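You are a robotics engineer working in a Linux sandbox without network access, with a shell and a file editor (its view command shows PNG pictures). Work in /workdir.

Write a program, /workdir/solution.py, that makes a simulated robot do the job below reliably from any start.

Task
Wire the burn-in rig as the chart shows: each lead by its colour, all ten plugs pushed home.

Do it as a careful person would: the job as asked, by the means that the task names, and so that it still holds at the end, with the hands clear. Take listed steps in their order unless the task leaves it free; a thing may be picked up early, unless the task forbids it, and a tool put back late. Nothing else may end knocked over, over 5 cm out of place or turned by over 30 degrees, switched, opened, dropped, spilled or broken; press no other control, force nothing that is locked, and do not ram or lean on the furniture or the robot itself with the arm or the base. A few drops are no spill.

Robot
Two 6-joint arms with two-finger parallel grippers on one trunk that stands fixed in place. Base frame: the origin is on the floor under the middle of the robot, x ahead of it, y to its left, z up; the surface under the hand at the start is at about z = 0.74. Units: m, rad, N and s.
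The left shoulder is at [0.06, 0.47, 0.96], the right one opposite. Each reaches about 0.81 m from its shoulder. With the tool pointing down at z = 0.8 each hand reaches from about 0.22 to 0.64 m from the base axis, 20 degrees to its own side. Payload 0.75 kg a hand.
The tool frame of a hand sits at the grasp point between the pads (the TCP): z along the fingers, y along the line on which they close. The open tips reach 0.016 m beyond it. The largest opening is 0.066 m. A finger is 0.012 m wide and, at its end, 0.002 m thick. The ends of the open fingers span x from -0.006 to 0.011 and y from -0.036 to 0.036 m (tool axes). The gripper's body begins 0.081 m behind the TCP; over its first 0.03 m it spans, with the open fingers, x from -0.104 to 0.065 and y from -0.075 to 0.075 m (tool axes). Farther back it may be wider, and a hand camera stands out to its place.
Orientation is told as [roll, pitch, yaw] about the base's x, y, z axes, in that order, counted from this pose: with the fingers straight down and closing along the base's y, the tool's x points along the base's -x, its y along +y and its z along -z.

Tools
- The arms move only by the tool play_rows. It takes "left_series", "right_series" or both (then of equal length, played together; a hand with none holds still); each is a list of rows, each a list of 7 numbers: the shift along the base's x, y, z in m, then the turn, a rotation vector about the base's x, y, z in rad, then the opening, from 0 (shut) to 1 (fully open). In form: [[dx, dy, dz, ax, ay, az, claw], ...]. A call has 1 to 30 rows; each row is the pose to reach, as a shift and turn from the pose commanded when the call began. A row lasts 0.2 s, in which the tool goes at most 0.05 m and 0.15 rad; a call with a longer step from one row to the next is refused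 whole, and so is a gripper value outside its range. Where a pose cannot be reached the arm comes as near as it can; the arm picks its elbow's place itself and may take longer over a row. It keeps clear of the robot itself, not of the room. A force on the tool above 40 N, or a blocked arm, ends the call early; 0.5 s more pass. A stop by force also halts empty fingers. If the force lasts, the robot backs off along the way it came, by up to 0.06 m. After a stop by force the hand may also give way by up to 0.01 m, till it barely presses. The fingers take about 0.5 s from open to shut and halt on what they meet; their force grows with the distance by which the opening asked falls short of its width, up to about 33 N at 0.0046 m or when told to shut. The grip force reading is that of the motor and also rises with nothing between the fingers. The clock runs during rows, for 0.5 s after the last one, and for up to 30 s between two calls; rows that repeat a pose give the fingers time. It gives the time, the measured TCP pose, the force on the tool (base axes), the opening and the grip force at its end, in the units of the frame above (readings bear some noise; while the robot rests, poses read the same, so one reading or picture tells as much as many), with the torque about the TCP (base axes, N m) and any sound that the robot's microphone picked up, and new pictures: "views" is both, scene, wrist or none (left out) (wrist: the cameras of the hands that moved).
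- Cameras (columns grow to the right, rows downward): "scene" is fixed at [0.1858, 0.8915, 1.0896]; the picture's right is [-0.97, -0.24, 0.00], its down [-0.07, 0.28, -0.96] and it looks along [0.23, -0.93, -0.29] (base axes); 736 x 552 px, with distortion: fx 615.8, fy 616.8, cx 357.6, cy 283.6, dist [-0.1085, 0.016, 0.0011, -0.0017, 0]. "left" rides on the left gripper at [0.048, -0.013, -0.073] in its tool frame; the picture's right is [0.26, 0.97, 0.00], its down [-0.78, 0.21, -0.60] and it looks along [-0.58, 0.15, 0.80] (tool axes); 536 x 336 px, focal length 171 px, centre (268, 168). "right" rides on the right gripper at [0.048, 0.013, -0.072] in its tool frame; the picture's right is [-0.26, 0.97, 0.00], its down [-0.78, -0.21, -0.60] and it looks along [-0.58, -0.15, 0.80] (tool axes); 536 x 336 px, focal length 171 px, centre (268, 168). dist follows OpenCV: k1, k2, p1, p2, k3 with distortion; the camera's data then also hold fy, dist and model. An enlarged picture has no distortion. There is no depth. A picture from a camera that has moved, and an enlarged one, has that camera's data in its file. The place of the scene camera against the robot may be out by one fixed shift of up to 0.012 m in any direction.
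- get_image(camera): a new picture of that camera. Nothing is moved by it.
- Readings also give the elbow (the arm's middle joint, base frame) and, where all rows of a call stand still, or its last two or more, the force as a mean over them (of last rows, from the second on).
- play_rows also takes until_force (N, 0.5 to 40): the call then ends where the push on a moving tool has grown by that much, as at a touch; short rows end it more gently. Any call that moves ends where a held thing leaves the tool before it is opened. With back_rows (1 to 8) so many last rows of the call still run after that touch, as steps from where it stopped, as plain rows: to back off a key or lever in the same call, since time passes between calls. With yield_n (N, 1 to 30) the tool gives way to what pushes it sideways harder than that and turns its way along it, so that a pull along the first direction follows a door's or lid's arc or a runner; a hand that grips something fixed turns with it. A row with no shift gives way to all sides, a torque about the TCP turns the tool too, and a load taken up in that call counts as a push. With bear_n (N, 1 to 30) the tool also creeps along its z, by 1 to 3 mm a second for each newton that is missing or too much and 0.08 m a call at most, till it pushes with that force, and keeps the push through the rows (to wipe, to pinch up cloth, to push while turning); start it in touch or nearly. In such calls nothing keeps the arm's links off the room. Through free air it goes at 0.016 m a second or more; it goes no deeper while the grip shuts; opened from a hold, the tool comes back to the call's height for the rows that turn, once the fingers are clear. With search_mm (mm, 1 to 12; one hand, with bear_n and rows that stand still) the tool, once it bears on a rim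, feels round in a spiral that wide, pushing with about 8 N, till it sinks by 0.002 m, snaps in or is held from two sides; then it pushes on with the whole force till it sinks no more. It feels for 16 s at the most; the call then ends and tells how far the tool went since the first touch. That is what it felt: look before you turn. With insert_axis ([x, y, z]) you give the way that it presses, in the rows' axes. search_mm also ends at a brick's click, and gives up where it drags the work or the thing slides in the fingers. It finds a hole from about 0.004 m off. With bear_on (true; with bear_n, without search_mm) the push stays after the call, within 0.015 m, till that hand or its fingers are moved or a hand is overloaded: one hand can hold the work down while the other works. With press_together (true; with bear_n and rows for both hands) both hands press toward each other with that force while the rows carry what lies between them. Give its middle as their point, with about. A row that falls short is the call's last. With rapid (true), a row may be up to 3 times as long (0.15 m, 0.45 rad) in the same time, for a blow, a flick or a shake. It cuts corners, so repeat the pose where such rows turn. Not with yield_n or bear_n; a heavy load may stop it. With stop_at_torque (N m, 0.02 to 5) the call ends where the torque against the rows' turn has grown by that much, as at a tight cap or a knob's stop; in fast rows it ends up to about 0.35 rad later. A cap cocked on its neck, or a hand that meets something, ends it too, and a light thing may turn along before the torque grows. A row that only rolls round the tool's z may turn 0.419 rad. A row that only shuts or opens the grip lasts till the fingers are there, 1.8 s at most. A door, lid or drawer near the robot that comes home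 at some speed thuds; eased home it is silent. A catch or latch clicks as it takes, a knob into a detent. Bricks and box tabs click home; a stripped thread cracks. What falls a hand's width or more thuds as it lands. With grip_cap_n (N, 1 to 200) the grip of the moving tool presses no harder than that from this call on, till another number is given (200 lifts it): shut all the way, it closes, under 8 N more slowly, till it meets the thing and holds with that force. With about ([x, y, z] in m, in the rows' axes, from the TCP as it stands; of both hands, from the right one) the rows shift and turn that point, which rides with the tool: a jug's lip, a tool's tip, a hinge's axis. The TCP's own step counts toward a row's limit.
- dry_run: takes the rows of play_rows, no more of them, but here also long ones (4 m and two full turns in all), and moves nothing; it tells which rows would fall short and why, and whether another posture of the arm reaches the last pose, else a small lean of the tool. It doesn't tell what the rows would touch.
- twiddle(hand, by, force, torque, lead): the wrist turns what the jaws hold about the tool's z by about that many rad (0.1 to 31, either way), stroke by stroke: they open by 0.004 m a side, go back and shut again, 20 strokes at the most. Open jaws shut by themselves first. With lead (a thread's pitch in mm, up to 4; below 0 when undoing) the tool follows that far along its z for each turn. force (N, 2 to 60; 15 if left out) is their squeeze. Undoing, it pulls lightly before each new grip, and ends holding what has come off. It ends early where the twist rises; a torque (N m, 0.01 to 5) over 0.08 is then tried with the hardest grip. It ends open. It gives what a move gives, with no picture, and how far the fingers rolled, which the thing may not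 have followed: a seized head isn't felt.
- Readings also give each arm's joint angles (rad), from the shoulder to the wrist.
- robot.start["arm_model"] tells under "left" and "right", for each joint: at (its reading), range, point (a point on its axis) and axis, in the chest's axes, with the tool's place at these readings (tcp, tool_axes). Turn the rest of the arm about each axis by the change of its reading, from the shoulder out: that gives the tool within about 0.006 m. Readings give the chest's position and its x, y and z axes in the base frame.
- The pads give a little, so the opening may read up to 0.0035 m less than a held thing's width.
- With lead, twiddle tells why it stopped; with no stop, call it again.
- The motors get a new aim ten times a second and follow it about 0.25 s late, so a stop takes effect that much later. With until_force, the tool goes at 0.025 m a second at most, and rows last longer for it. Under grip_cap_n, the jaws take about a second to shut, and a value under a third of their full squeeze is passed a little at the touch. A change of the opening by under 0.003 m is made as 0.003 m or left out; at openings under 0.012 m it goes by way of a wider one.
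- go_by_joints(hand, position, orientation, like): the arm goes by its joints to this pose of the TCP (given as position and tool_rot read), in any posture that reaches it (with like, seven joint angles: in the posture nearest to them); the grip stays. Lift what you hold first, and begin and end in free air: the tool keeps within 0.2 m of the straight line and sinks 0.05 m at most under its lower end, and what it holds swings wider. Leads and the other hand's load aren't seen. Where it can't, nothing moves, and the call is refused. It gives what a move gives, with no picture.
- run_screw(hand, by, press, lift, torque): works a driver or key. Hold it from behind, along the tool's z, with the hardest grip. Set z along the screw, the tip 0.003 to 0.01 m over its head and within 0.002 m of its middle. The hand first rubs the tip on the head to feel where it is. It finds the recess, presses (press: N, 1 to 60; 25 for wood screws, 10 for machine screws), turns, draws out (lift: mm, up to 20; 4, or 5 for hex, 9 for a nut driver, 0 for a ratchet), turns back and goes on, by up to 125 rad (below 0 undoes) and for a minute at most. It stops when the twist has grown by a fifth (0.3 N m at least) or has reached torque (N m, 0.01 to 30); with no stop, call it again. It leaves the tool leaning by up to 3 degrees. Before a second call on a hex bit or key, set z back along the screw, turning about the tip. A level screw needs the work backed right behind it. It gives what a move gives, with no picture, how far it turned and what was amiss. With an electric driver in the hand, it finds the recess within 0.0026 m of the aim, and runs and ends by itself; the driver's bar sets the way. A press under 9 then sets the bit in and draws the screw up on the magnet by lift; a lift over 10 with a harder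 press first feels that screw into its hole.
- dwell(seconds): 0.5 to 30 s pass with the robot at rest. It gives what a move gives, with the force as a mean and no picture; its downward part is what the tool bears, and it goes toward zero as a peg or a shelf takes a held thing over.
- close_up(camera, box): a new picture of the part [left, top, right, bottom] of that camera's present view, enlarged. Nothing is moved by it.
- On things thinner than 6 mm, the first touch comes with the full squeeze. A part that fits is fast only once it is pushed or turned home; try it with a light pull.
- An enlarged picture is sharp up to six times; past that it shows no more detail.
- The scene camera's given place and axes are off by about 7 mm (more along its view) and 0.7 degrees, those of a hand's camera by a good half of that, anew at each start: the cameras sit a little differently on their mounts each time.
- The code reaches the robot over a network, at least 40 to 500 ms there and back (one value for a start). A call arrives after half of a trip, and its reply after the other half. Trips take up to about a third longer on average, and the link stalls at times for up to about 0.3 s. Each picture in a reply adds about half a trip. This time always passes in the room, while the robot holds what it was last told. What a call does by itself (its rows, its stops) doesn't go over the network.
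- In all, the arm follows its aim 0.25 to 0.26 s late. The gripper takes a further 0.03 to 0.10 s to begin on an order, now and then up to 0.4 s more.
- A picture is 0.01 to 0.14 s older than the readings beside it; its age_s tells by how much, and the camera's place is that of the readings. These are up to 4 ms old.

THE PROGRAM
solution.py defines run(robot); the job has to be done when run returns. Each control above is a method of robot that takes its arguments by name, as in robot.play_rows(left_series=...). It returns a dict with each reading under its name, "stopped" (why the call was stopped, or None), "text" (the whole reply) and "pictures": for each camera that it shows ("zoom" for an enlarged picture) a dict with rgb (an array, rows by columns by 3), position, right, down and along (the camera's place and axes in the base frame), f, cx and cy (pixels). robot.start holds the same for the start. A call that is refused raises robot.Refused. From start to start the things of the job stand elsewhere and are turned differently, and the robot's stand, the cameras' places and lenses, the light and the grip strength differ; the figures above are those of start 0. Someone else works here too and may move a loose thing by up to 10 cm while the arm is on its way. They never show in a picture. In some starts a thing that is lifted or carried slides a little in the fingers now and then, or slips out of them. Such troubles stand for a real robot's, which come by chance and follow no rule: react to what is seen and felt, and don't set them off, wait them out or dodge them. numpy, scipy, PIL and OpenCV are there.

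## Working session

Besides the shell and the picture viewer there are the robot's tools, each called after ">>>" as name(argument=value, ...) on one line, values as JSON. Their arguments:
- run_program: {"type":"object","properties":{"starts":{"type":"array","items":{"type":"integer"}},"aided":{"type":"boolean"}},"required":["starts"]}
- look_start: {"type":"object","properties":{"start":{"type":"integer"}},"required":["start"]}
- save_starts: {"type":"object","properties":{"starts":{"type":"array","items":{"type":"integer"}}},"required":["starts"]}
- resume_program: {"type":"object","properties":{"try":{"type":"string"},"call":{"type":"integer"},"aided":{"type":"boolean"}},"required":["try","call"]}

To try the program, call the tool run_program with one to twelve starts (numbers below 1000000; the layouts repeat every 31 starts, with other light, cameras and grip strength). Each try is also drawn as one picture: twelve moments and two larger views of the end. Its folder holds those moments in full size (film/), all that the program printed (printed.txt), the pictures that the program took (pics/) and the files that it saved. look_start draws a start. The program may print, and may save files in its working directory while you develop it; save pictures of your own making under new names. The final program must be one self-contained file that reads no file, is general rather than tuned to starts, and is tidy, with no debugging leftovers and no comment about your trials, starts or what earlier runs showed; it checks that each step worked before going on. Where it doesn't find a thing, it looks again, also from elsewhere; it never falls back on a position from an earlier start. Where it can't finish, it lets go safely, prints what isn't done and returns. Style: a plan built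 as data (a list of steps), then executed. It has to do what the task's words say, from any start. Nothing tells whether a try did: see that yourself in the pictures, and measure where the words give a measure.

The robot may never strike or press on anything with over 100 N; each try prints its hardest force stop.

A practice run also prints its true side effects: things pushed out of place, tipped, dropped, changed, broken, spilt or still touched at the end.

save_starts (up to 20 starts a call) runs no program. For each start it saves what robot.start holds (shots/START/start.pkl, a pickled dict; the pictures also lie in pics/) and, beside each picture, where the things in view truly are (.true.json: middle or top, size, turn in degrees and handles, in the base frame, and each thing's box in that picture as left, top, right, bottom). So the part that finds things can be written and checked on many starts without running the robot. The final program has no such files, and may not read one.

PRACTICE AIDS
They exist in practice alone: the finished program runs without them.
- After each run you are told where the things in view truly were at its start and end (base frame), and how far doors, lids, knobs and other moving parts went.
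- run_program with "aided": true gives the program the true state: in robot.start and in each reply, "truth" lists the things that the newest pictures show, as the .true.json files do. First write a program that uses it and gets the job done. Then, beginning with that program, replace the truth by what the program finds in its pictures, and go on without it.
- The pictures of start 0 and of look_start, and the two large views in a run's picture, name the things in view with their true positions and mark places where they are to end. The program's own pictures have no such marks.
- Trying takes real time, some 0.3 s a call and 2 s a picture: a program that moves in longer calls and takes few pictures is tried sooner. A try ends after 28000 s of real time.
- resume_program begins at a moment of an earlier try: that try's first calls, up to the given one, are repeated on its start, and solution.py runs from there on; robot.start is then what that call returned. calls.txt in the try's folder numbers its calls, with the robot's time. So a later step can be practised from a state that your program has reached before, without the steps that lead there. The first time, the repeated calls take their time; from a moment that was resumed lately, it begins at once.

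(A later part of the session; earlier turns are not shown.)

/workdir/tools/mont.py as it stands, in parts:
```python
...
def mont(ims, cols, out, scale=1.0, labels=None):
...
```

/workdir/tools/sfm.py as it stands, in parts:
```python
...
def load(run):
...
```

View /workdir/v/a.png

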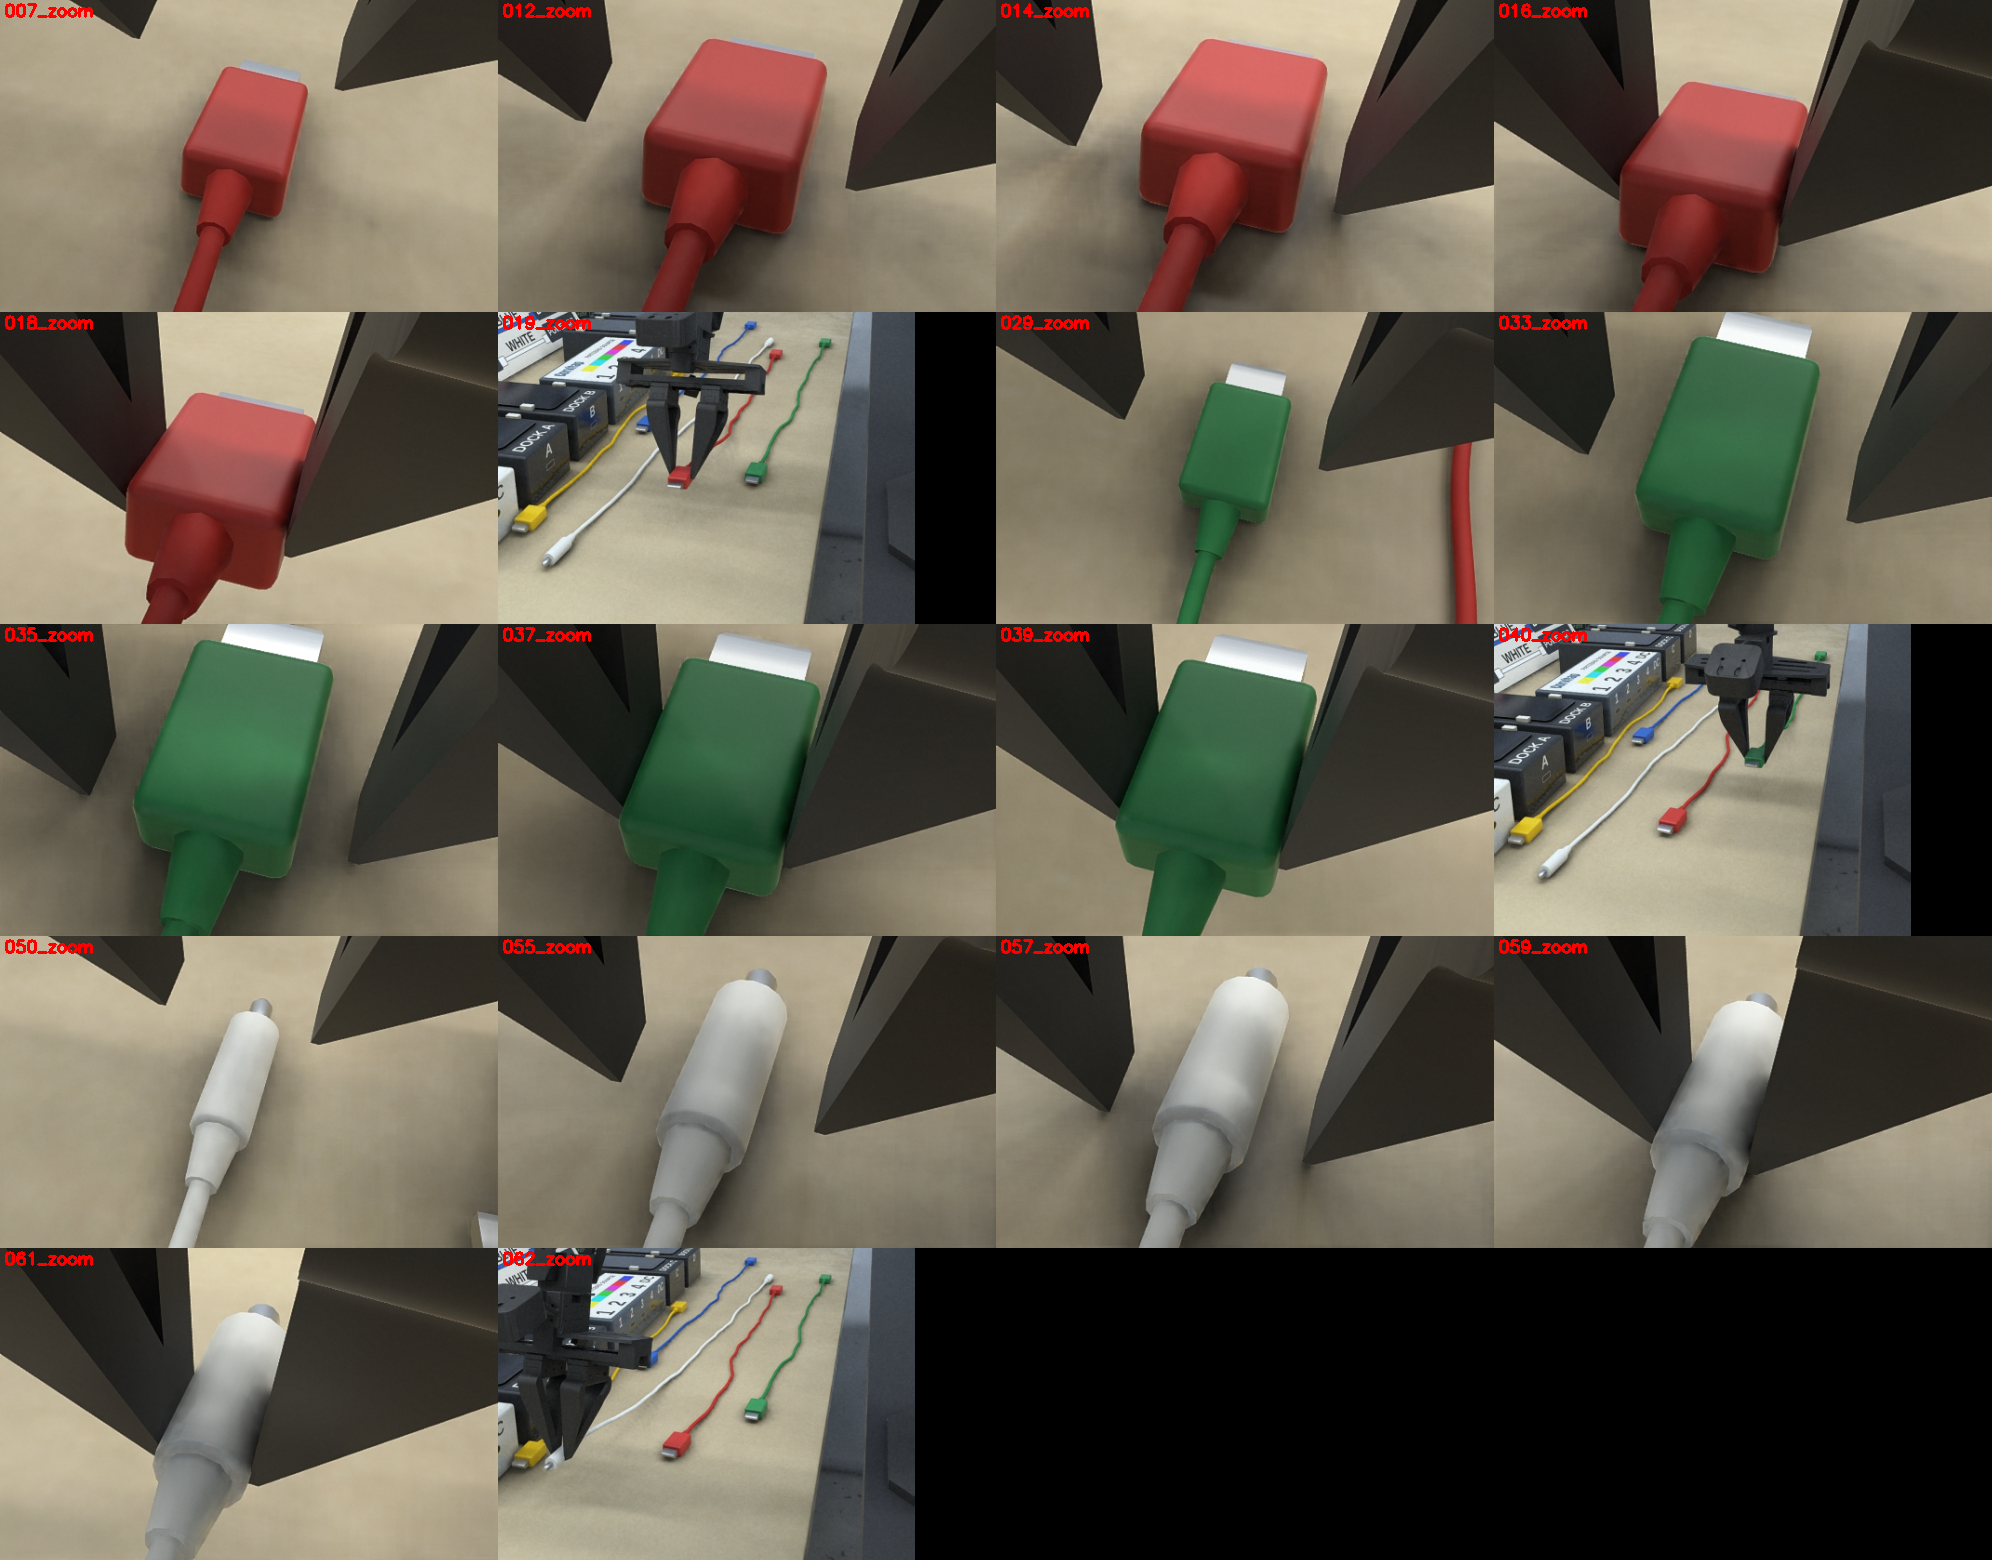

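View /workdir/v/b.png

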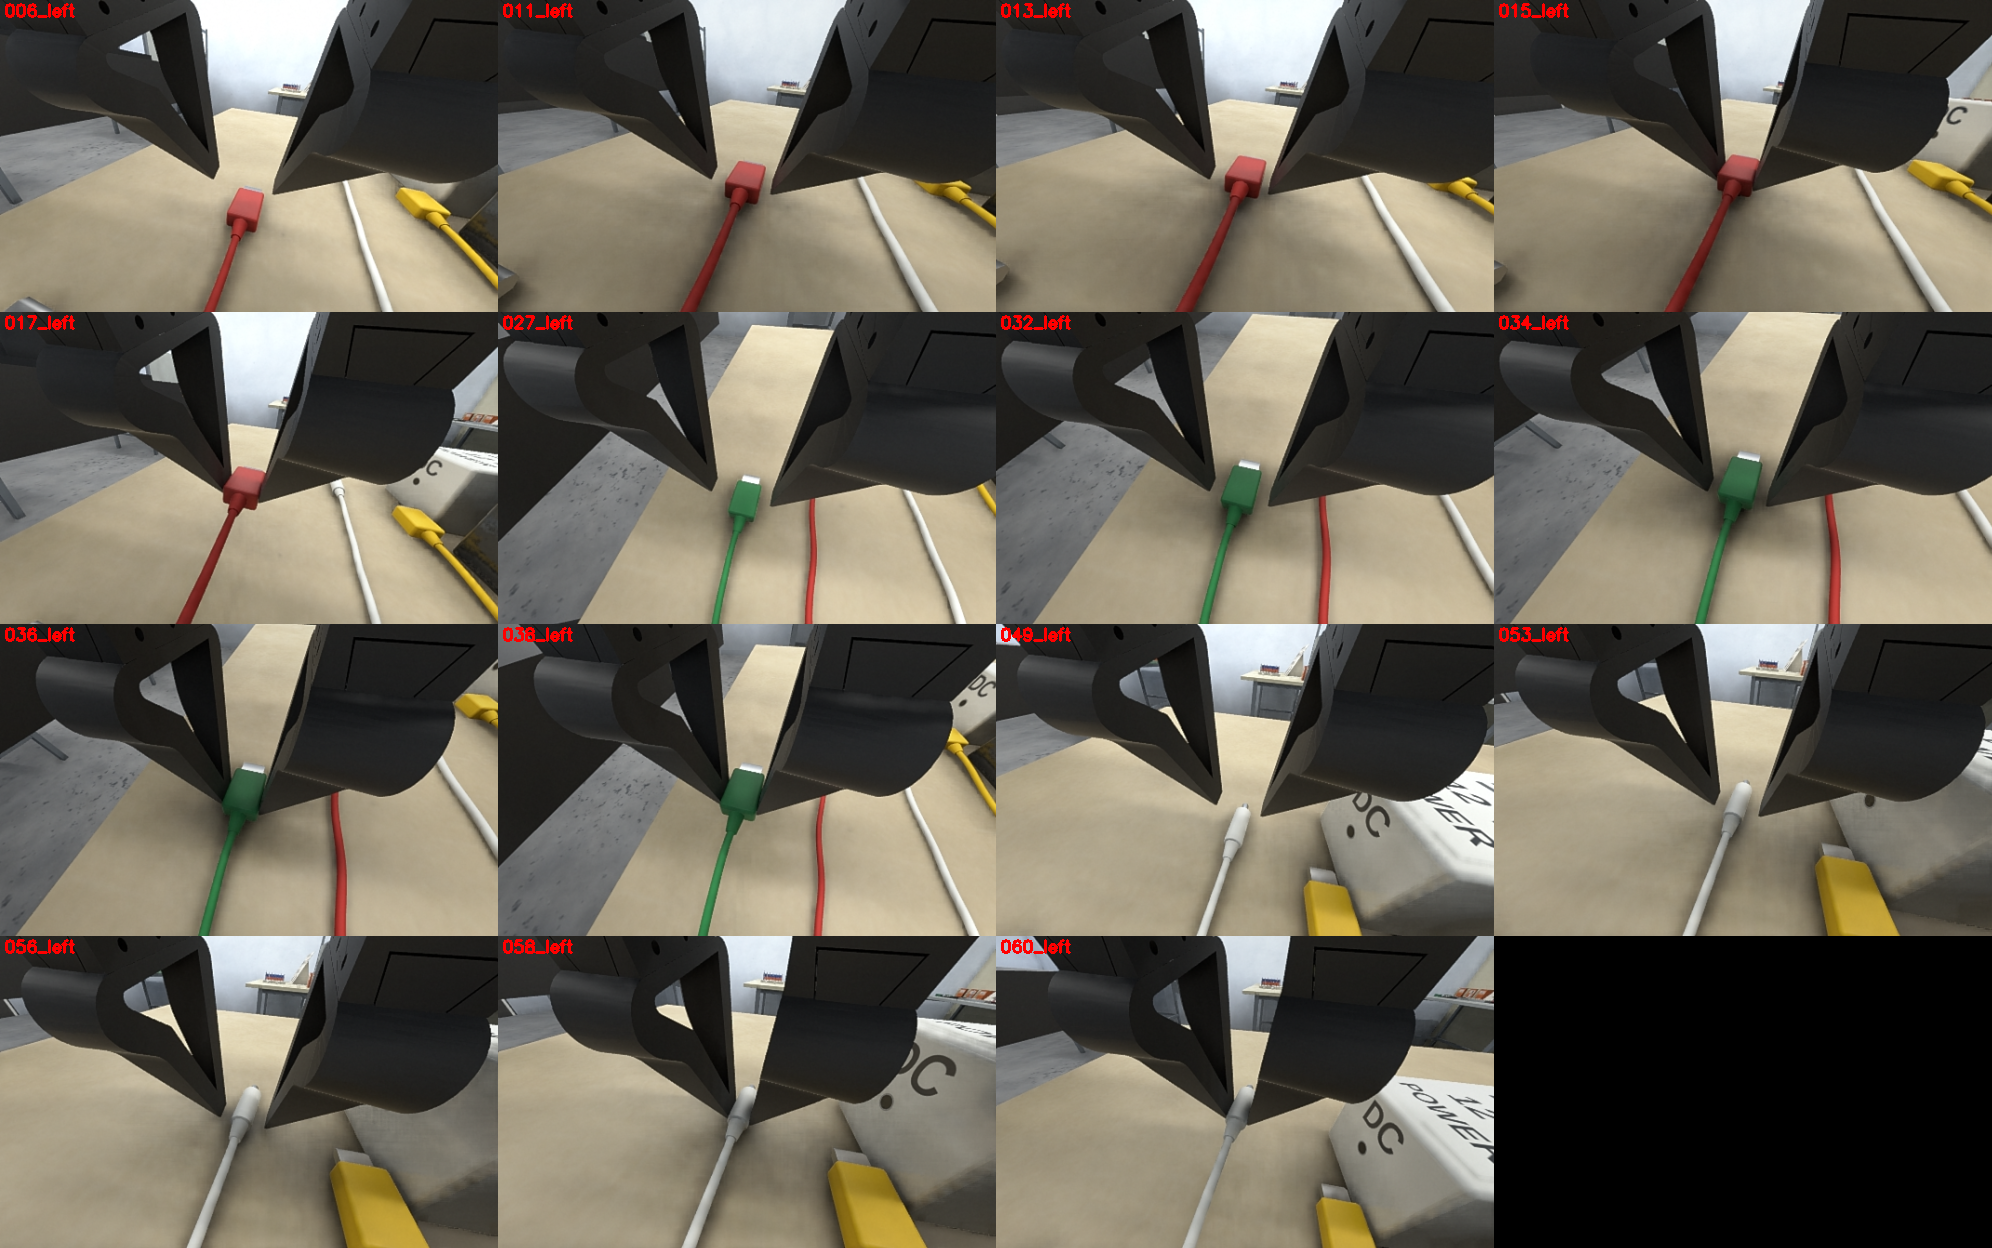

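```bash
cd /workdir; cat > tools/font.py <<'E'
import pickle,cv2,numpy as np
G=pickle.load(open('v/glyphs.pkl','rb'))
pick={'1':['1234DC'],'2':['1234DC'],'3':['1234DC'],'4':['1234DC'],'A':['A','DOCKA'],'B':['DOCKB'],'C':['1234DC','C','DOCKA','DOCKB','DOCKD'],'D':['1234DC','D','DOCKA','DOCKD'],'O':['DOCKA','DOCKB','DOCKC','DOCKD'],'K':['DOCKA','DOCKB','DOCKC','DOCKD'],'P':['POWER'],'W':['POWER'],'E':['POWER'],'R':['POWER'],'S':['SOURCE'],'U':['SOURCE']}
out={}; tiles=[]
for ch,src in pick.items():
    ms=[m for t,f,m in G[ch] if t in src]
    asp=np.mean([m.shape[1]/m.shape[0] for m in ms]); H=400; W=int(round(H*asp))
    a=np.mean([cv2.resize(m.astype(np.float32),(W,H),interpolation=cv2.INTER_LINEAR) for m in ms],0)
    a=cv2.GaussianBlur(np.pad(a,20),(0,0),3)
    cs,hi=cv2.findContours((a>0.5).astype(np.uint8),cv2.RETR_CCOMP,cv2.CHAIN_APPROX_NONE)
    loops=[]
    for c in cs:
        p=cv2.approxPolyDP(c,4.5,True)[:,0].astype(float)
        loops.append(np.round(np.c_[(p[:,0]-20-W/2+.5)/4,-(p[:,1]-20-H/2+.5)/4]).astype(int))
    loops.sort(key=lambda l:-abs(cv2.contourArea(l.astype(np.float32))))
    out[ch]=loops
    t=np.zeros((240,280,3),np.uint8); cv2.fillPoly(t,[(l*[2,-2]+[140,120]).astype(np.int32) for l in loops],(255,255,255)); tiles.append(t)
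    print("    '%s': '%s',"%(ch,' | '.join(' '.join('%d,%d'%tuple(p) for p in l) for l in loops)))
cv2.imwrite('v/a.png',np.vstack([np.hstack(tiles[:8]),np.hstack(tiles[8:])]))
E
python3 tools/font.py
```

```text
    '1': '-7,49 -30,36 -32,32 -32,19 -12,31 -9,30 -9,-32 -12,-34 -32,-35 -33,-48 -32,-49 32,-49 34,-47 32,-35 12,-34 11,-32 11,47 6,50',
    '2': '20,45 7,50 -7,49 -18,46 -29,35 -32,26 -32,22 -15,22 -8,33 3,35 12,30 13,19 11,14 5,6 -17,-13 -29,-28 -34,-37 -33,-49 26,-50 34,-48 33,-34 -9,-34 -10,-32 -4,-23 23,0 31,13 32,31 28,38',
    '3': '-12,49 -26,40 -33,26 -26,23 -16,23 -10,31 0,36 6,35 11,30 14,23 12,14 6,10 -9,8 -10,-5 6,-7 10,-10 15,-15 15,-25 10,-33 2,-35 -9,-32 -18,-21 -33,-22 -34,-26 -29,-37 -19,-46 -4,-50 12,-49 25,-43 34,-31 35,-19 32,-10 23,-2 13,1 28,11 32,19 31,32 26,41 15,48 4,50',
    '4': '5,49 2,47 -38,-14 -38,-28 -35,-29 5,-29 7,-31 7,-48 12,-50 24,-49 26,-47 26,-32 27,-30 38,-28 38,-17 37,-15 28,-15 26,-14 25,48 | 7,29 7,-13 4,-15 -20,-15 -20,-10',
    'A': '11,49 -7,49 -12,47 -47,-44 -46,-49 -28,-49 -20,-27 -16,-25 18,-25 28,-49 41,-50 47,-46 16,40 | 0,29 2,27 14,-6 12,-8 -10,-9 -12,-6 -12,-2',
    'B': '-42,48 -44,44 -44,-44 -43,-48 -40,-49 -25,-48 -21,-50 10,-49 26,-46 33,-43 38,-38 44,-26 44,-17 40,-8 35,-3 24,2 33,9 37,17 38,28 33,38 24,46 10,49 -15,48 -21,50 -31,48 -38,50 | -23,-9 -21,-6 -17,-7 -10,-6 10,-7 17,-9 22,-14 23,-23 20,-29 12,-33 1,-35 -20,-33 -23,-30 | -23,30 -20,32 -14,34 2,34 10,32 17,27 18,19 13,12 7,9 -19,9 -23,13',
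    'C': '20,47 -3,49 -19,46 -28,41 -34,35 -42,22 -45,1 -42,-23 -32,-37 -17,-47 0,-50 20,-48 34,-40 44,-27 45,-24 43,-21 30,-17 20,-29 10,-34 -1,-34 -13,-29 -18,-25 -23,-17 -25,-5 -24,14 -18,25 -12,30 0,34 13,32 19,29 29,19 40,21 44,24 44,27 38,36 30,43',
    'D': '-42,48 -44,45 -43,-47 -40,-49 1,-49 15,-46 27,-39 37,-27 43,-10 43,13 40,23 35,32 21,43 9,47 -4,49 | -20,33 -4,33 10,29 18,21 23,11 23,-8 19,-19 12,-27 0,-32 -20,-33 -24,-29 -24,29',
    'O': '-17,47 -33,39 -44,25 -48,4 -48,-9 -44,-22 -35,-37 -22,-45 -6,-50 14,-49 31,-40 42,-28 47,-16 48,-8 47,17 38,34 30,41 21,46 -2,50 | -7,33 6,32 14,30 22,23 27,11 28,-10 24,-21 17,-29 6,-33 -7,-33 -16,-29 -24,-20 -28,-7 -28,8 -24,20 -18,27',
    'K': '-43,48 -45,44 -45,-46 -44,-48 -40,-50 -28,-50 -25,-47 -24,-43 -24,-16 -22,-11 -13,-6 -6,-12 22,-47 31,-49 43,-48 44,-44 3,7 4,10 39,43 40,48 38,49 31,49 18,47 -19,10 -22,8 -24,10 -24,46 -32,49',
    'P': '29,41 12,49 -32,50 -40,45 -40,-47 -39,-48 -32,-50 -23,-49 -21,-44 -23,-23 -18,-15 12,-15 24,-11 32,-5 39,8 40,21 37,33 | -20,32 -14,36 -9,34 0,36 8,34 16,31 21,21 20,12 16,3 6,-1 -13,-2 -18,0 -21,5 -21,29',
    'W': '-65,47 -64,36 -52,-6 -52,-13 -48,-25 -45,-40 -42,-47 -32,-50 -20,-47 -16,-40 -4,19 -1,23 3,22 5,15 6,3 18,-46 21,-49 37,-49 43,-45 51,-9 66,42 66,46 60,50 51,50 47,45 36,-12 32,-23 30,-25 26,-23 24,-5 20,9 15,34 9,48 -7,50 -10,48 -18,18 -27,-22 -30,-24 -34,-20 -39,10 -43,24 -47,45 -51,49 -63,50',
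    'E': '-37,47 -40,41 -39,-46 -33,-50 35,-50 38,-48 40,-42 38,-38 34,-35 -15,-36 -20,-32 -21,-10 -19,-7 -17,-5 -1,-7 19,-5 28,-8 31,-6 33,1 29,8 -17,8 -21,11 -22,17 -21,30 -17,36 32,35 36,38 36,45 30,49 -12,48 -21,49',
    'R': '-40,48 -43,45 -42,-46 -34,-49 -25,-48 -23,-43 -24,-16 -21,-11 -17,-10 0,-11 7,-18 21,-43 27,-49 32,-50 41,-49 42,-43 23,-12 25,-5 38,4 41,13 42,25 37,37 22,46 2,50 | 21,28 23,15 18,7 12,3 -16,2 -20,4 -24,8 -24,27 -19,35 9,35 17,32',
    'S': '-14,50 -28,42 -35,34 -38,27 -36,13 -27,3 -12,-4 -5,-3 8,-9 14,-9 19,-15 19,-26 12,-33 -2,-33 -10,-32 -26,-21 -32,-20 -39,-25 -39,-31 -32,-42 -14,-50 6,-47 15,-49 26,-43 34,-37 39,-24 38,-11 32,-2 22,4 -11,13 -16,18 -16,24 -12,30 0,36 10,33 22,25 30,28 33,33 29,41 20,46 12,49',
    'U': '-38,49 -42,45 -43,36 -42,32 -42,-18 -35,-35 -26,-43 -12,-50 1,-50 9,-46 16,-46 26,-42 37,-31 42,-22 43,44 41,47 38,49 29,49 24,42 23,37 23,-14 19,-25 15,-29 7,-34 -7,-35 -18,-25 -23,-14 -23,43 -29,50',
```

View /workdir/v/a.png

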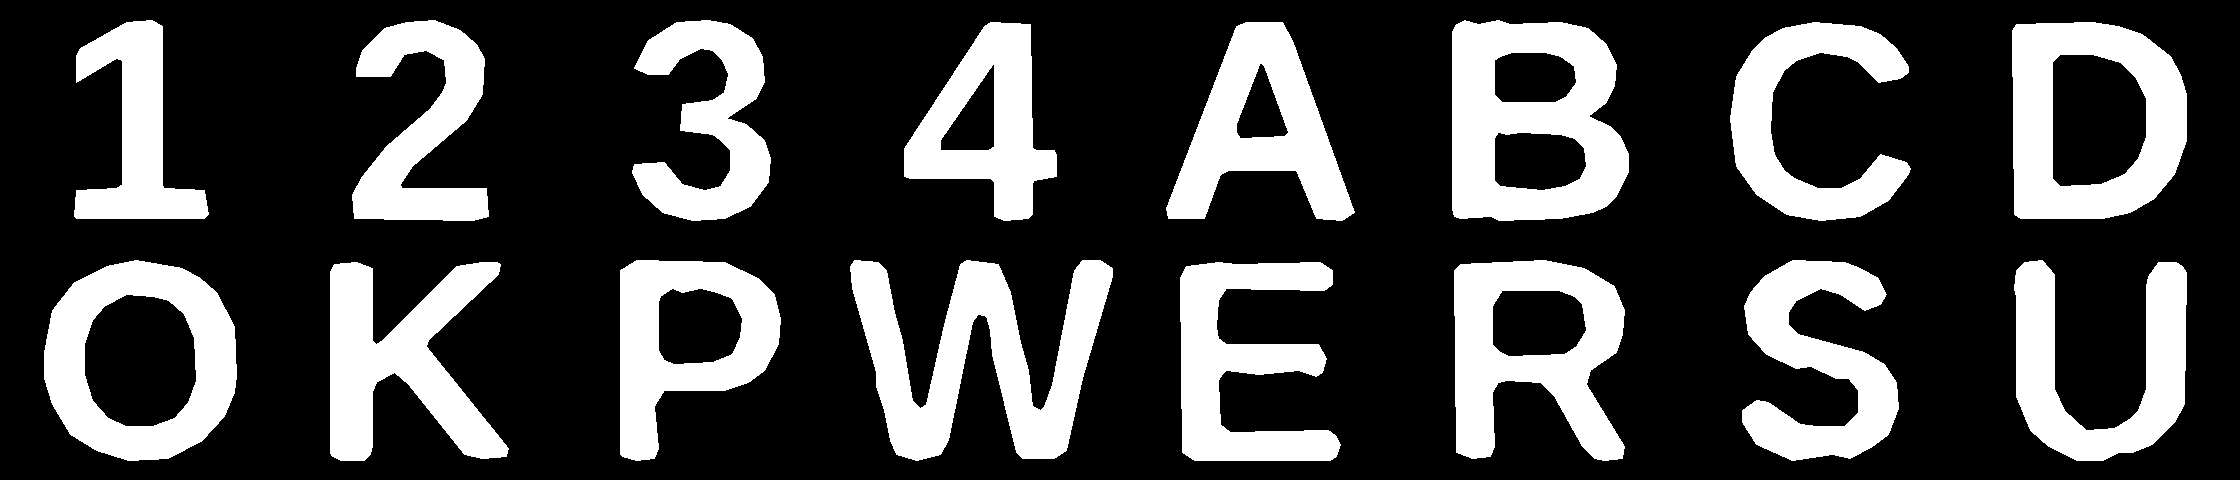

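```bash
cd /workdir; mkdir -p src; cat > src/a_base.py <<'E'
import math

import cv2
import numpy as np
from scipy.spatial.transform import Rotation

MM = 0.001
TABLE = 0.74
X, Y, Z = np.eye(3)


# ---------------------------------------------------------------- poses

def unit(v):
    return v / np.maximum(np.linalg.norm(v, axis=-1, keepdims=True), 1e-12)


def turn(vector):
    return cv2.Rodrigues(np.asarray(vector, float))[0]


def turn_of(matrix):
    return Rotation.from_matrix(matrix).as_rotvec()


def pose(place=(0, 0, 0), axes=None):
    out = np.eye(4)
    out[:3, 3] = place
    if axes is not None:
        out[:3, :3] = axes
    return out


def inverse(frame):
    return pose(-frame[:3, :3].T @ frame[:3, 3], frame[:3, :3].T)


def carry(frame, points):
    return np.asarray(points, float) @ frame[:3, :3].T + frame[:3, 3]


def shifted(frame, shift):
    return pose(frame[:3, 3] + shift, frame[:3, :3])


def nudged(frame, step, pivot=None):
    """The frame shifted by step[:3] and turned by step[3:] about the pivot (its own origin if none)."""
    pivot = frame[:3, 3] if pivot is None else pivot
    spin = turn(step[3:])
    return pose(pivot + spin @ (frame[:3, 3] - pivot) + step[:3], spin @ frame[:3, :3])


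def step_between(start, end, pivot=None):
    """The step for which nudged(start, step, pivot) is end."""
    pivot = start[:3, 3] if pivot is None else pivot
    spin = end[:3, :3] @ start[:3, :3].T
    return np.r_[end[:3, 3] - pivot - spin @ (start[:3, 3] - pivot), turn_of(spin)]


def tool_axes(heading, lean=0.0):
    """Fingers down, the camera looking along the heading, the tips leaning that way."""
    return turn(heading * Z) @ turn(-lean * Y) @ np.diag([-1.0, 1.0, -1.0])


def heading_of(vector):
    return math.atan2(vector[1], vector[0])


def wrapped(angle):
    return (angle + math.pi) % (2 * math.pi) - math.pi


# ---------------------------------------------------------------- pictures

class Picture:
    """One image with its lens; points are given in the camera's own axes."""

    def __init__(self, data):
        self.rgb = np.asarray(data['rgb'], np.float32)
        self.grey = self.rgb.mean(2)
        self.focal = float(data['f'])
        self.centre = np.array([data['cx'], data['cy']], float) - 0.5
        self.size = np.array(self.grey.shape[::-1])
        axes = np.array([data['right'], data['down'], data['along']], float).T
        self.stated = pose(data['position'], Rotation.from_matrix(axes).as_matrix())

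    def pixels(self, points):
        return points[..., :2] / np.maximum(points[..., 2:], 1e-3) * self.focal + self.centre

    def rays(self, pixels):
        flat = (np.asarray(pixels, float) - self.centre) / self.focal
        return np.concatenate([flat, np.ones_like(flat[..., :1])], -1)

    def shows(self, points, margin=0.0):
        pixels = self.pixels(points)
        return (points[..., 2] > 0.02) & ((pixels >= margin) & (pixels <= self.size - 1 - margin)).all(-1)


def sample(image, pixels):
    pixels = np.asarray(pixels, np.float32)
    return cv2.remap(image, pixels[..., 0], pixels[..., 1], cv2.INTER_LINEAR, borderMode=cv2.BORDER_REPLICATE)


def flattened(picture, camera, corner, across, down, size):
    """The picture redrawn on the plane corner + column * across + row * down, and where it covers it."""
    lens = np.array([[picture.focal, 0, picture.centre[0]], [0, picture.focal, picture.centre[1]], [0, 0, 1]])
    warp = lens @ camera[:3, :3].T @ np.c_[across, down, corner - camera[:3, 3]]
    image = cv2.warpPerspective(picture.rgb, warp, size, flags=cv2.INTER_LINEAR | cv2.WARP_INVERSE_MAP)
    seen = cv2.warpPerspective(np.ones(picture.grey.shape, np.uint8), warp, size,
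                               flags=cv2.INTER_NEAREST | cv2.WARP_INVERSE_MAP)
    depth = warp[2, 0] * np.arange(size[0]) + warp[2, 1] * np.arange(size[1])[:, None] + warp[2, 2]
    seen = (seen > 0) & (depth > 0)
    return image * seen[..., None], seen


def nearest_edges(image, pixels, normals, reach, least):
    """How far along each normal the image rises most steeply, and whether it rises by at least that much."""
    steps = np.arange(-int(reach) - 2, int(reach) + 3, dtype=float)
    line = pixels[:, None] + normals[:, None] * steps[:, None]
    side = normals[:, None, ::-1] * [0.7, -0.7]
    profile = (sample(image, line - side) + sample(image, line) + sample(image, line + side)) / 3
    rise = profile[:, 2:] - profile[:, :-2]
    peak = (rise[:, 1:-1] >= rise[:, :-2]) & (rise[:, 1:-1] >= rise[:, 2:])
    best = np.argmax(np.where(peak, rise[:, 1:-1], 0) / (1 + (steps[2:-2] / (reach + 0.5)) ** 2), 1)
    rows = np.arange(len(best))
    before, top, after = rise[rows, best], rise[rows, best + 1], rise[rows, best + 2]
    fraction = 0.5 * (before - after) / np.minimum(before - 2 * top + after, -1e-6)
    return steps[2:-2][best] + np.clip(fraction, -0.5, 0.5), peak[rows, best] & (top > least)


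def fit_camera(camera, pivot, spread, measure, reaches):
    """Refine the camera's pose against a model until the model's edges lie on the picture's.

    measure(camera, reach) yields (picture, model points, normals, offsets, weights).  spread is the prior's
    information matrix about the pivot.  Returns the pose, the information that the pictures gave, and the
    number of edge points that agree.
    """
    prior, gained, agreeing = camera, np.zeros((6, 6)), 0
    for reach in reaches:
        slopes, misses, weights, widths = [], [], [], []
        for picture, points, normals, offsets, weight in measure(camera, reach):
            local = carry(inverse(camera), points)
            scale = picture.focal / local[:, 2]
            pull = np.c_[normals, -(normals * local[:, :2]).sum(1) / local[:, 2]] * scale[:, None] @ camera[:3, :3].T
            slopes.append(-np.c_[pull, np.cross(points - pivot, pull)])
            misses.append(offsets)
            weights.append(weight / (0.3 ** 2 + (0.15 * MM * scale) ** 2))
            widths.append(np.maximum(0.8, 0.35 * reach * scale))
        if not slopes:
            return prior, np.zeros((6, 6)), 0
        slopes, misses, weights, widths = map(np.concatenate, (slopes, misses, weights, widths))
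        moved, step = step_between(prior, camera, pivot), np.zeros(6)
        for _ in range(5):
            left = (misses - slopes @ step) / widths
            trust = weights / (1 + left ** 2) ** 2
            gained = slopes.T @ (slopes * trust[:, None])
            step = np.linalg.solve(gained + spread, slopes.T @ (trust * misses) - spread @ moved)
        camera, agreeing = nudged(camera, step, pivot), int((abs(left) < 1).sum())
    return camera, gained, agreeing
E
cat > src/b_rig.py <<'E'
from a_base import *
# ---------------------------------------------------------------- the rig and its print

# Outlines of the printed type, 100 units high; a second loop is a hole.
TYPE = {
    '1': '-8,50 -32,34 -32,18 -9,32 -9,-35 -33,-35 -33,-50 33,-50 33,-35 11,-35 11,50',
    '2': '20,45 10,49 -5,50 -19,46 -29,35 -33,22 -15,21 -9,33 2,35 11,31 14,21 11,13 5,6 -17,-13 -28,-26 -34,-37 '
         '-34,-50 34,-50 34,-34 -11,-34 -4,-23 23,0 31,13 33,25 29,38',
    '3': '-12,49 -26,40 -33,24 -15,23 -10,32 0,35 10,32 14,23 12,14 5,9 -9,8 -9,-6 5,-7 13,-12 16,-21 11,-32 0,-35 '
         '-11,-32 -17,-21 -35,-22 -29,-37 -18,-47 0,-50 14,-48 26,-42 34,-30 35,-19 31,-8 23,-2 13,1 27,9 32,21 '
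         '30,35 24,43 14,48 2,50',
    '4': '4,50 -38,-14 -38,-29 7,-29 7,-50 26,-50 26,-29 38,-29 38,-15 26,-15 26,50 | 7,31 7,-15 -22,-15',
    'A': '-12,50 -48,-50 -28,-50 -19,-25 19,-25 28,-50 48,-50 12,50 | 0,33 14,-9 -14,-9',
    'B': '-44,50 -44,-50 8,-50 26,-46 38,-38 44,-24 41,-10 34,-3 21,2 33,9 38,22 35,36 25,46 5,50 | '
         '-23,-7 8,-7 18,-10 23,-21 19,-30 7,-34 -23,-34 | -23,34 3,34 14,31 18,21 14,12 5,9 -23,9',
    'C': '20,47 1,50 -19,46 -34,35 -42,21 -45,1 -42,-21 -33,-37 -17,-47 1,-50 20,-47 35,-39 46,-23 29,-17 20,-29 '
         '2,-34 -12,-30 -21,-20 -25,0 -22,18 -13,30 1,34 18,30 27,19 45,24 35,40',
    'D': '-44,50 -44,-50 0,-50 16,-46 28,-39 38,-27 43,-10 43,12 39,25 32,36 20,44 8,48 -6,50 | '
         '-24,34 -6,34 9,30 18,22 23,9 23,-8 19,-19 12,-28 -2,-34 -24,-34',
    'E': '-40,50 -40,-50 40,-50 40,-34 -20,-34 -20,-7 32,-7 32,9 -20,9 -20,34 37,34 37,50',
    'K': '-45,50 -45,-50 -24,-50 -24,-13 -13,-5 22,-50 46,-50 1,8 42,50 19,50 -24,5 -24,50',
    'O': '-18,47 -34,38 -44,24 -48,1 -44,-22 -35,-37 -20,-47 0,-50 18,-47 33,-39 43,-25 48,-1 45,20 36,36 21,46 '
         '0,50 | 0,34 14,30 23,21 28,1 24,-19 15,-30 0,-34 -15,-30 -24,-19 -28,0 -24,20 -15,30',
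    'P': '-41,50 -41,-50 -21,-50 -21,-15 8,-15 24,-11 35,-2 41,17 37,33 27,45 6,50 | '
         '-21,34 4,34 16,30 20,18 16,5 4,1 -21,1',
    'R': '-43,50 -43,-50 -23,-50 -23,-11 0,-11 23,-50 45,-50 19,-8 34,1 42,19 38,35 27,46 7,50 | '
         '-23,34 5,34 17,30 21,20 17,9 6,5 -23,5',
    'S': '-16,48 -29,42 -37,26 -35,12 -26,2 -10,-4 12,-10 20,-17 19,-28 11,-33 -2,-34 -14,-30 -21,-20 -40,-24 '
         '-32,-41 -18,-48 0,-50 18,-48 32,-40 40,-24 37,-9 26,2 -11,13 -17,22 -12,32 0,35 12,32 19,24 37,27 '
         '30,41 17,48 0,50',
    'U': '-42,50 -42,-14 -37,-33 -24,-45 -1,-50 23,-45 37,-33 42,-14 42,50 22,50 22,-12 16,-28 0,-34 -16,-28 '
         '-22,-12 -22,50',
    'W': '-66,50 -43,-50 -18,-50 0,27 18,-50 43,-50 66,50 47,50 30,-30 11,50 -11,50 -30,-30 -47,50',
}

# The rig's frame lies on the table under socket 3: x into the boxes, y along them to the left, z up.
SOCKETS = {'POWER DC': 385, 'DOCK A': 285, 'DOCK B': 175, 'SOURCE 1': 84, 'SOURCE 2': 42, 'SOURCE 3': 0,
           'SOURCE 4': -42, 'SOURCE DC': -84, 'DOCK C': -175, 'DOCK D': -285}
SOCKET_HEIGHT = 28 * MM
RIG_TOP = 58.5 * MM
RIG_ENDS = (-330 * MM, 420 * MM)
COLOUR_BAR = ((220, 210, 40), (50, 200, 210), (50, 190, 60), (210, 60, 200), (220, 60, 55), (60, 70, 215))


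def socket_place(name):
    return np.array([0, SOCKETS[name] * MM, SOCKET_HEIGHT])


def glyph(letter, right, up, height):
    return [np.array([point.split(',') for point in loop.split()], float) * height / 100 + [right, up]
            for loop in TYPE[letter].split('|')]


def oblong(right, up, width, height):
    return np.array([[-1, -1], [1, -1], [1, 1], [-1, 1]]) * [width / 2, height / 2] + [right, up]


def disc(right, up, diameter):
    angles = np.linspace(0, 2 * math.pi, 24, endpoint=False)
    return np.c_[np.cos(angles), np.sin(angles)] * diameter / 2 + [right, up]


def rig_marks():
    """All print as (face, loops, light on dark?, stroke width), in mm to the right and up as it is read."""
    marks = []

    def write(face, letters, light):
        for letter, right, up, height in letters:
            height *= 1.025 if letter in 'CO3' else 1
            marks.append((face, glyph(letter, right, up, height), light, 0.18 * height))

    for name, place in SOCKETS.items():
        box, label = name.split()
        at, light = -place, box != 'POWER'
        if label == 'DC':
            write('front', [('D', at - 6.7, 46.4, 13.5), ('C', at + 7.0, 46.4, 13.5)], light)
            marks.append(('front', [disc(at, 28, 7.9), disc(at, 28, 6.5)], True, 0.8) if light else
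                         ('front', [disc(at, 28, 6.6)], False, 3.0))
        else:
            write('front', [(label, at + {'1': 0.4, 'B': 0.2, 'D': 0.2}.get(label, 0), 46.4, 13.6)], light)
            marks.append(('front', [oblong(at, 28, 16.7, 7.1), oblong(at, 28, 15.2, 5.5)], True, 0.8))
        if box == 'DOCK':
            first = {'A': -28.5, 'B': -28.6, 'C': -28.8, 'D': -29.0}[label]
            offsets = (0, 13.2, 26.7, 39.9, {'A': 57.0, 'B': 57.5, 'C': 57.5, 'D': 57.8}[label])
            write('top', [(c, at + first + o, 15.8, 12.6) for c, o in zip('DOCK' + label, offsets)], True)
        elif box == 'POWER':
            write('top', [(c, at + o, 19.1, 8.9) for c, o in zip('POWER', (-20.2, -11, 0, 10.7, 19.7))], False)
            marks += [('top', [oblong(at, 58 + 7.68 * i, 42, 3.5)], False, 3.5) for i in range(7)]
        elif label == 'DC':
            write('top', [('D', at - 8.6, 22.35, 16.6), ('C', at + 8.7, 22.35, 16.6)], False)
        else:
            write('top', [(label, at + {'1': 0.65, '3': -0.3}.get(label, 0), 22.35, 24.3)], False)
    marks.append(('top', [oblong(0, 55, 210, 100.3)], True, 4.0))
    return marks


def on_face(face, flat):
    flat = np.asarray(flat, float) * MM
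    right, up = flat[..., 0], flat[..., 1]
    return np.stack([0 * up, -right, up] if face == 'front' else [up, -right, 0 * up + RIG_TOP], -1)


def rig_edges():
    """Points on the print's edges, their directions (the light side to the left), stroke widths and marks."""
    points, tangents, strokes, owners = [], [], [], []
    for owner, (face, loops, light, stroke) in enumerate(rig_marks()):
        for index, loop in enumerate(loops):
            if (cv2.contourArea(loop.astype(np.float32), True) > 0) != ((index == 0) == light):
                loop = loop[::-1]
            for start, end in zip(loop, np.roll(loop, -1, 0)):
                count = max(1, round(np.linalg.norm(end - start) / max(1.2, stroke * 0.7)))
                points.append(on_face(face, start + (end - start) * ((np.arange(count) + 0.5) / count)[:, None]))
                tangents += [unit(on_face(face, end) - on_face(face, start))] * count
                strokes += [stroke * MM] * count
                owners += [owner] * count
    return np.concatenate(points), np.array(tangents), np.array(strokes), np.array(owners)


RIG_EDGES = rig_edges()


def measure_rig(pictures, camera, reach, half_width=1.0):
    points, tangents, strokes, _ = RIG_EDGES
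    eye = camera[:3, 3]
    outward = np.where(points[:, 2:] < RIG_TOP - MM, -X, Z)
    facing = (unit(eye - points) * outward).sum(1)
    local = carry(inverse(camera), points)
    free = (facing > 0.12) & (abs(points[:, 1]) < half_width)
    for picture in sorted(pictures, key=lambda p: -p.focal):
        chosen = np.flatnonzero(free & picture.shows(local, 4))
        if not len(chosen):
            continue
        free[chosen] = False
        pixels = picture.pixels(local[chosen])
        along = unit(picture.pixels(local[chosen] + 0.1 * MM * tangents[chosen] @ camera[:3, :3]) - pixels)
        normals = along[:, ::-1] * [1, -1]
        inward = np.cross(outward[chosen], tangents[chosen]) * strokes[chosen, None]
        wide = ((picture.pixels(local[chosen] + inward @ camera[:3, :3]) - pixels) * normals).sum(1)
        span = max(1.5, reach * picture.focal / np.median(local[chosen, 2]))
        offsets, found = nearest_edges(picture.grey, pixels, normals, span, 14)
        found &= wide > 1.0
        if found.any():
            weights = np.clip(wide[found] / 3, 0, 1) ** 2 * 0.3
            yield picture, points[chosen[found]], normals[found], offsets[found], weights


def source_label(scale):
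    """The source's top as it looks from above, with x up and y to the left."""
    image = np.full((int(120 * scale * 4), int(230 * scale * 4), 3), 60, np.uint8)

    def paint(loops, colour):
        cv2.fillPoly(image, [np.int32((loop * [1, -1] + [115, 115]) * scale * 4) for loop in loops], colour)

    paint([oblong(0, 55, 210, 100)], (220, 220, 220))
    for index, colour in enumerate(COLOUR_BAR):
        paint([oblong(-55 + 27.5 * index, 57.7, 27.5, 18)], colour)
    for face, loops, light, _ in rig_marks():
        if face == 'top' and not light and abs(loops[0][:, 0]).max() < 105:
            paint(loops, (60, 60, 60))
    return cv2.resize(image, None, fx=0.25, fy=0.25, interpolation=cv2.INTER_AREA).astype(np.float32)


def search_rig(picture, camera):
    """The rig's rough pose in the base frame from the label on the source, and how well it matches."""
    cell, best = 2 * MM, (-1.0, None)
    label = source_label(MM / cell)
    for heading in np.radians(np.arange(-24, 25, 2.0)):
        axes = turn(heading * Z)
        corner = np.array([0.5, 0, TABLE + RIG_TOP]) + axes @ [0.3, 0.42, 0]
        image, _ = flattened(picture, camera, corner, -cell * axes[:, 1], -cell * axes[:, 0], (420, 260))
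        score = cv2.matchTemplate(image, label, cv2.TM_CCOEFF_NORMED)
        row, column = np.unravel_index(np.argmax(np.nan_to_num(score)), score.shape)
        if score[row, column] > best[0]:
            place = corner - axes @ [(row - 0.5) * cell + 115 * MM, (column - 0.5) * cell + 115 * MM, RIG_TOP]
            best = float(score[row, column]), pose(place, axes)
    return best[1], best[0]
E
cat > tools/rigcal.py <<'E'
import sys; sys.path[:0]=['src','tools']
from b_rig import *
import b_rig, pickle, time
np.set_printoptions(precision=2,suppress=True,linewidth=200)
def stations(run):
    L=pickle.load(open(run+'/log.pkl','rb')); st=[]
    for e in L:
        P=e.get('pictures') or {}; h=e['hand']
        if h in P: st.append(dict(hand=h,pics=[Picture(P[h])],e=e))
        if 'zoom' in P and P['zoom']['rgb'].shape[0]==336: st[-1]['pics'].append(Picture(P['zoom']))
    return st
def draw(pic,cam,scale=2):
    im=cv2.resize(pic.rgb[...,::-1].astype(np.uint8),None,fx=scale,fy=scale,interpolation=cv2.INTER_CUBIC)
    loc=carry(inverse(cam),RIG_EDGES[0]); ok=pic.shows(loc)
    for u in pic.pixels(loc[ok]): cv2.circle(im,tuple(np.int32((u+.5)*scale)),0,(0,0,255),-1)
    return cv2.rotate(im,cv2.ROTATE_180)
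if __name__=='__main__':
    st=stations('runs/007_start0'); Rr,pr,cnt=pickle.load(open('v/rigposes.pkl','rb'))
    info=np.diag([1/0.005**2]*3+[1/0.05**2]*3)
    cams={}
    t=time.time()
    for i,s in enumerate(st):
        if cnt[i]<25: continue
        c0=pose(pr[i]+[0,0.0006,0.0587],Rr[i])
        c,g,n=fit_camera(c0,c0[:3,3],info,lambda c,r:measure_rig(s['pics'],c,r),[0.002,0.0012,0.0007,0.0005])
        d=step_between(c0,c); cams[i]=c
        if i%4==0: print(i,n,d[:3]*1000,np.degrees(d[3:]),np.sqrt(np.diag(np.linalg.inv(g)))*[1000,1000,1000,57,57,57])
    print(time.time()-t)
    pickle.dump(cams,open('v/cams.pkl','wb'))
    from mont import mont
    mont([draw(st[i]['pics'][k],cams[i]) for i,k in ((4,1),(13,1),(37,1),(38,0))],2,'v/a.png',0.9)
E
python3 tools/rigcal.py
```

```text
0 549 [0.4  0.92 0.52] [0.02 0.21 0.02] [0.34 0.53 0.52 0.16 0.09 0.13]
4 656 [ 0.48  1.9  -0.82] [-0.24 -0.05 -0.18] [0.13 0.27 0.34 0.07 0.07 0.06]
8 1076 [-0.03  0.84  0.83] [-0.02  0.14  0.03] [0.17 0.19 0.26 0.03 0.06 0.03]
12 641 [-0.88  0.71  0.61] [-0.09  0.11  0.01] [0.18 0.23 0.34 0.04 0.09 0.05]
16 628 [-0.14  1.08 -0.39] [-0.11 -0.09 -0.08] [0.15 0.18 0.19 0.04 0.07 0.04]
20 1133 [-0.25 -0.18  0.36] [0.06 0.04 0.11] [0.21 0.15 0.25 0.02 0.07 0.02]
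24 641 [-0.05  0.4  -0.19] [-0.09 -0.04  0.01] [0.17 0.13 0.31 0.03 0.11 0.03]
28 791 [-0.27  0.06 -0.14] [ 0.02 -0.09  0.03] [0.14 0.13 0.14 0.03 0.06 0.03]
32 955 [-0.38  0.13 -0.07] [ 0.   -0.05 -0.  ] [0.17 0.16 0.22 0.03 0.05 0.02]
36 722 [ 0.33 -0.75 -0.24] [0.08 0.   0.2 ] [0.11 0.2  0.21 0.03 0.06 0.05]
40 1182 [ 0.2  -0.11 -0.32] [ 0.02 -0.04  0.02] [0.09 0.09 0.11 0.02 0.04 0.02]
44 1128 [-0.02 -0.02 -0.85] [ 0.01 -0.14  0.  ] [0.14 0.15 0.17 0.02 0.05 0.02]
76 443 [ 0.02 -0.05 -0.88] [ 0.11 -0.17  0.13] [0.44 0.37 0.27 0.09 0.16 0.09]
80 612 [-0.29 -0.06 -1.61] [ 0.06 -0.28  0.08] [0.38 0.24 0.39 0.04 0.11 0.04]
84 669 [ 0.61 -0.03 -0.18] [0.08 0.05 0.02] [0.28 0.19 0.52 0.03 0.19 0.05]
88 607 [-0.34  0.37 -0.73] [-0.05 -0.21 -0.04] [0.17 0.14 0.18 0.03 0.07 0.03]
92 968 [2.42 0.3  1.56] [-0.04  0.65 -0.05] [0.35 0.16 0.42 0.02 0.12 0.02]
96 737 [0.84 0.45 0.19] [-0.03  0.18 -0.12] [0.15 0.17 0.26 0.03 0.08 0.04]
0.6914982795715332
```

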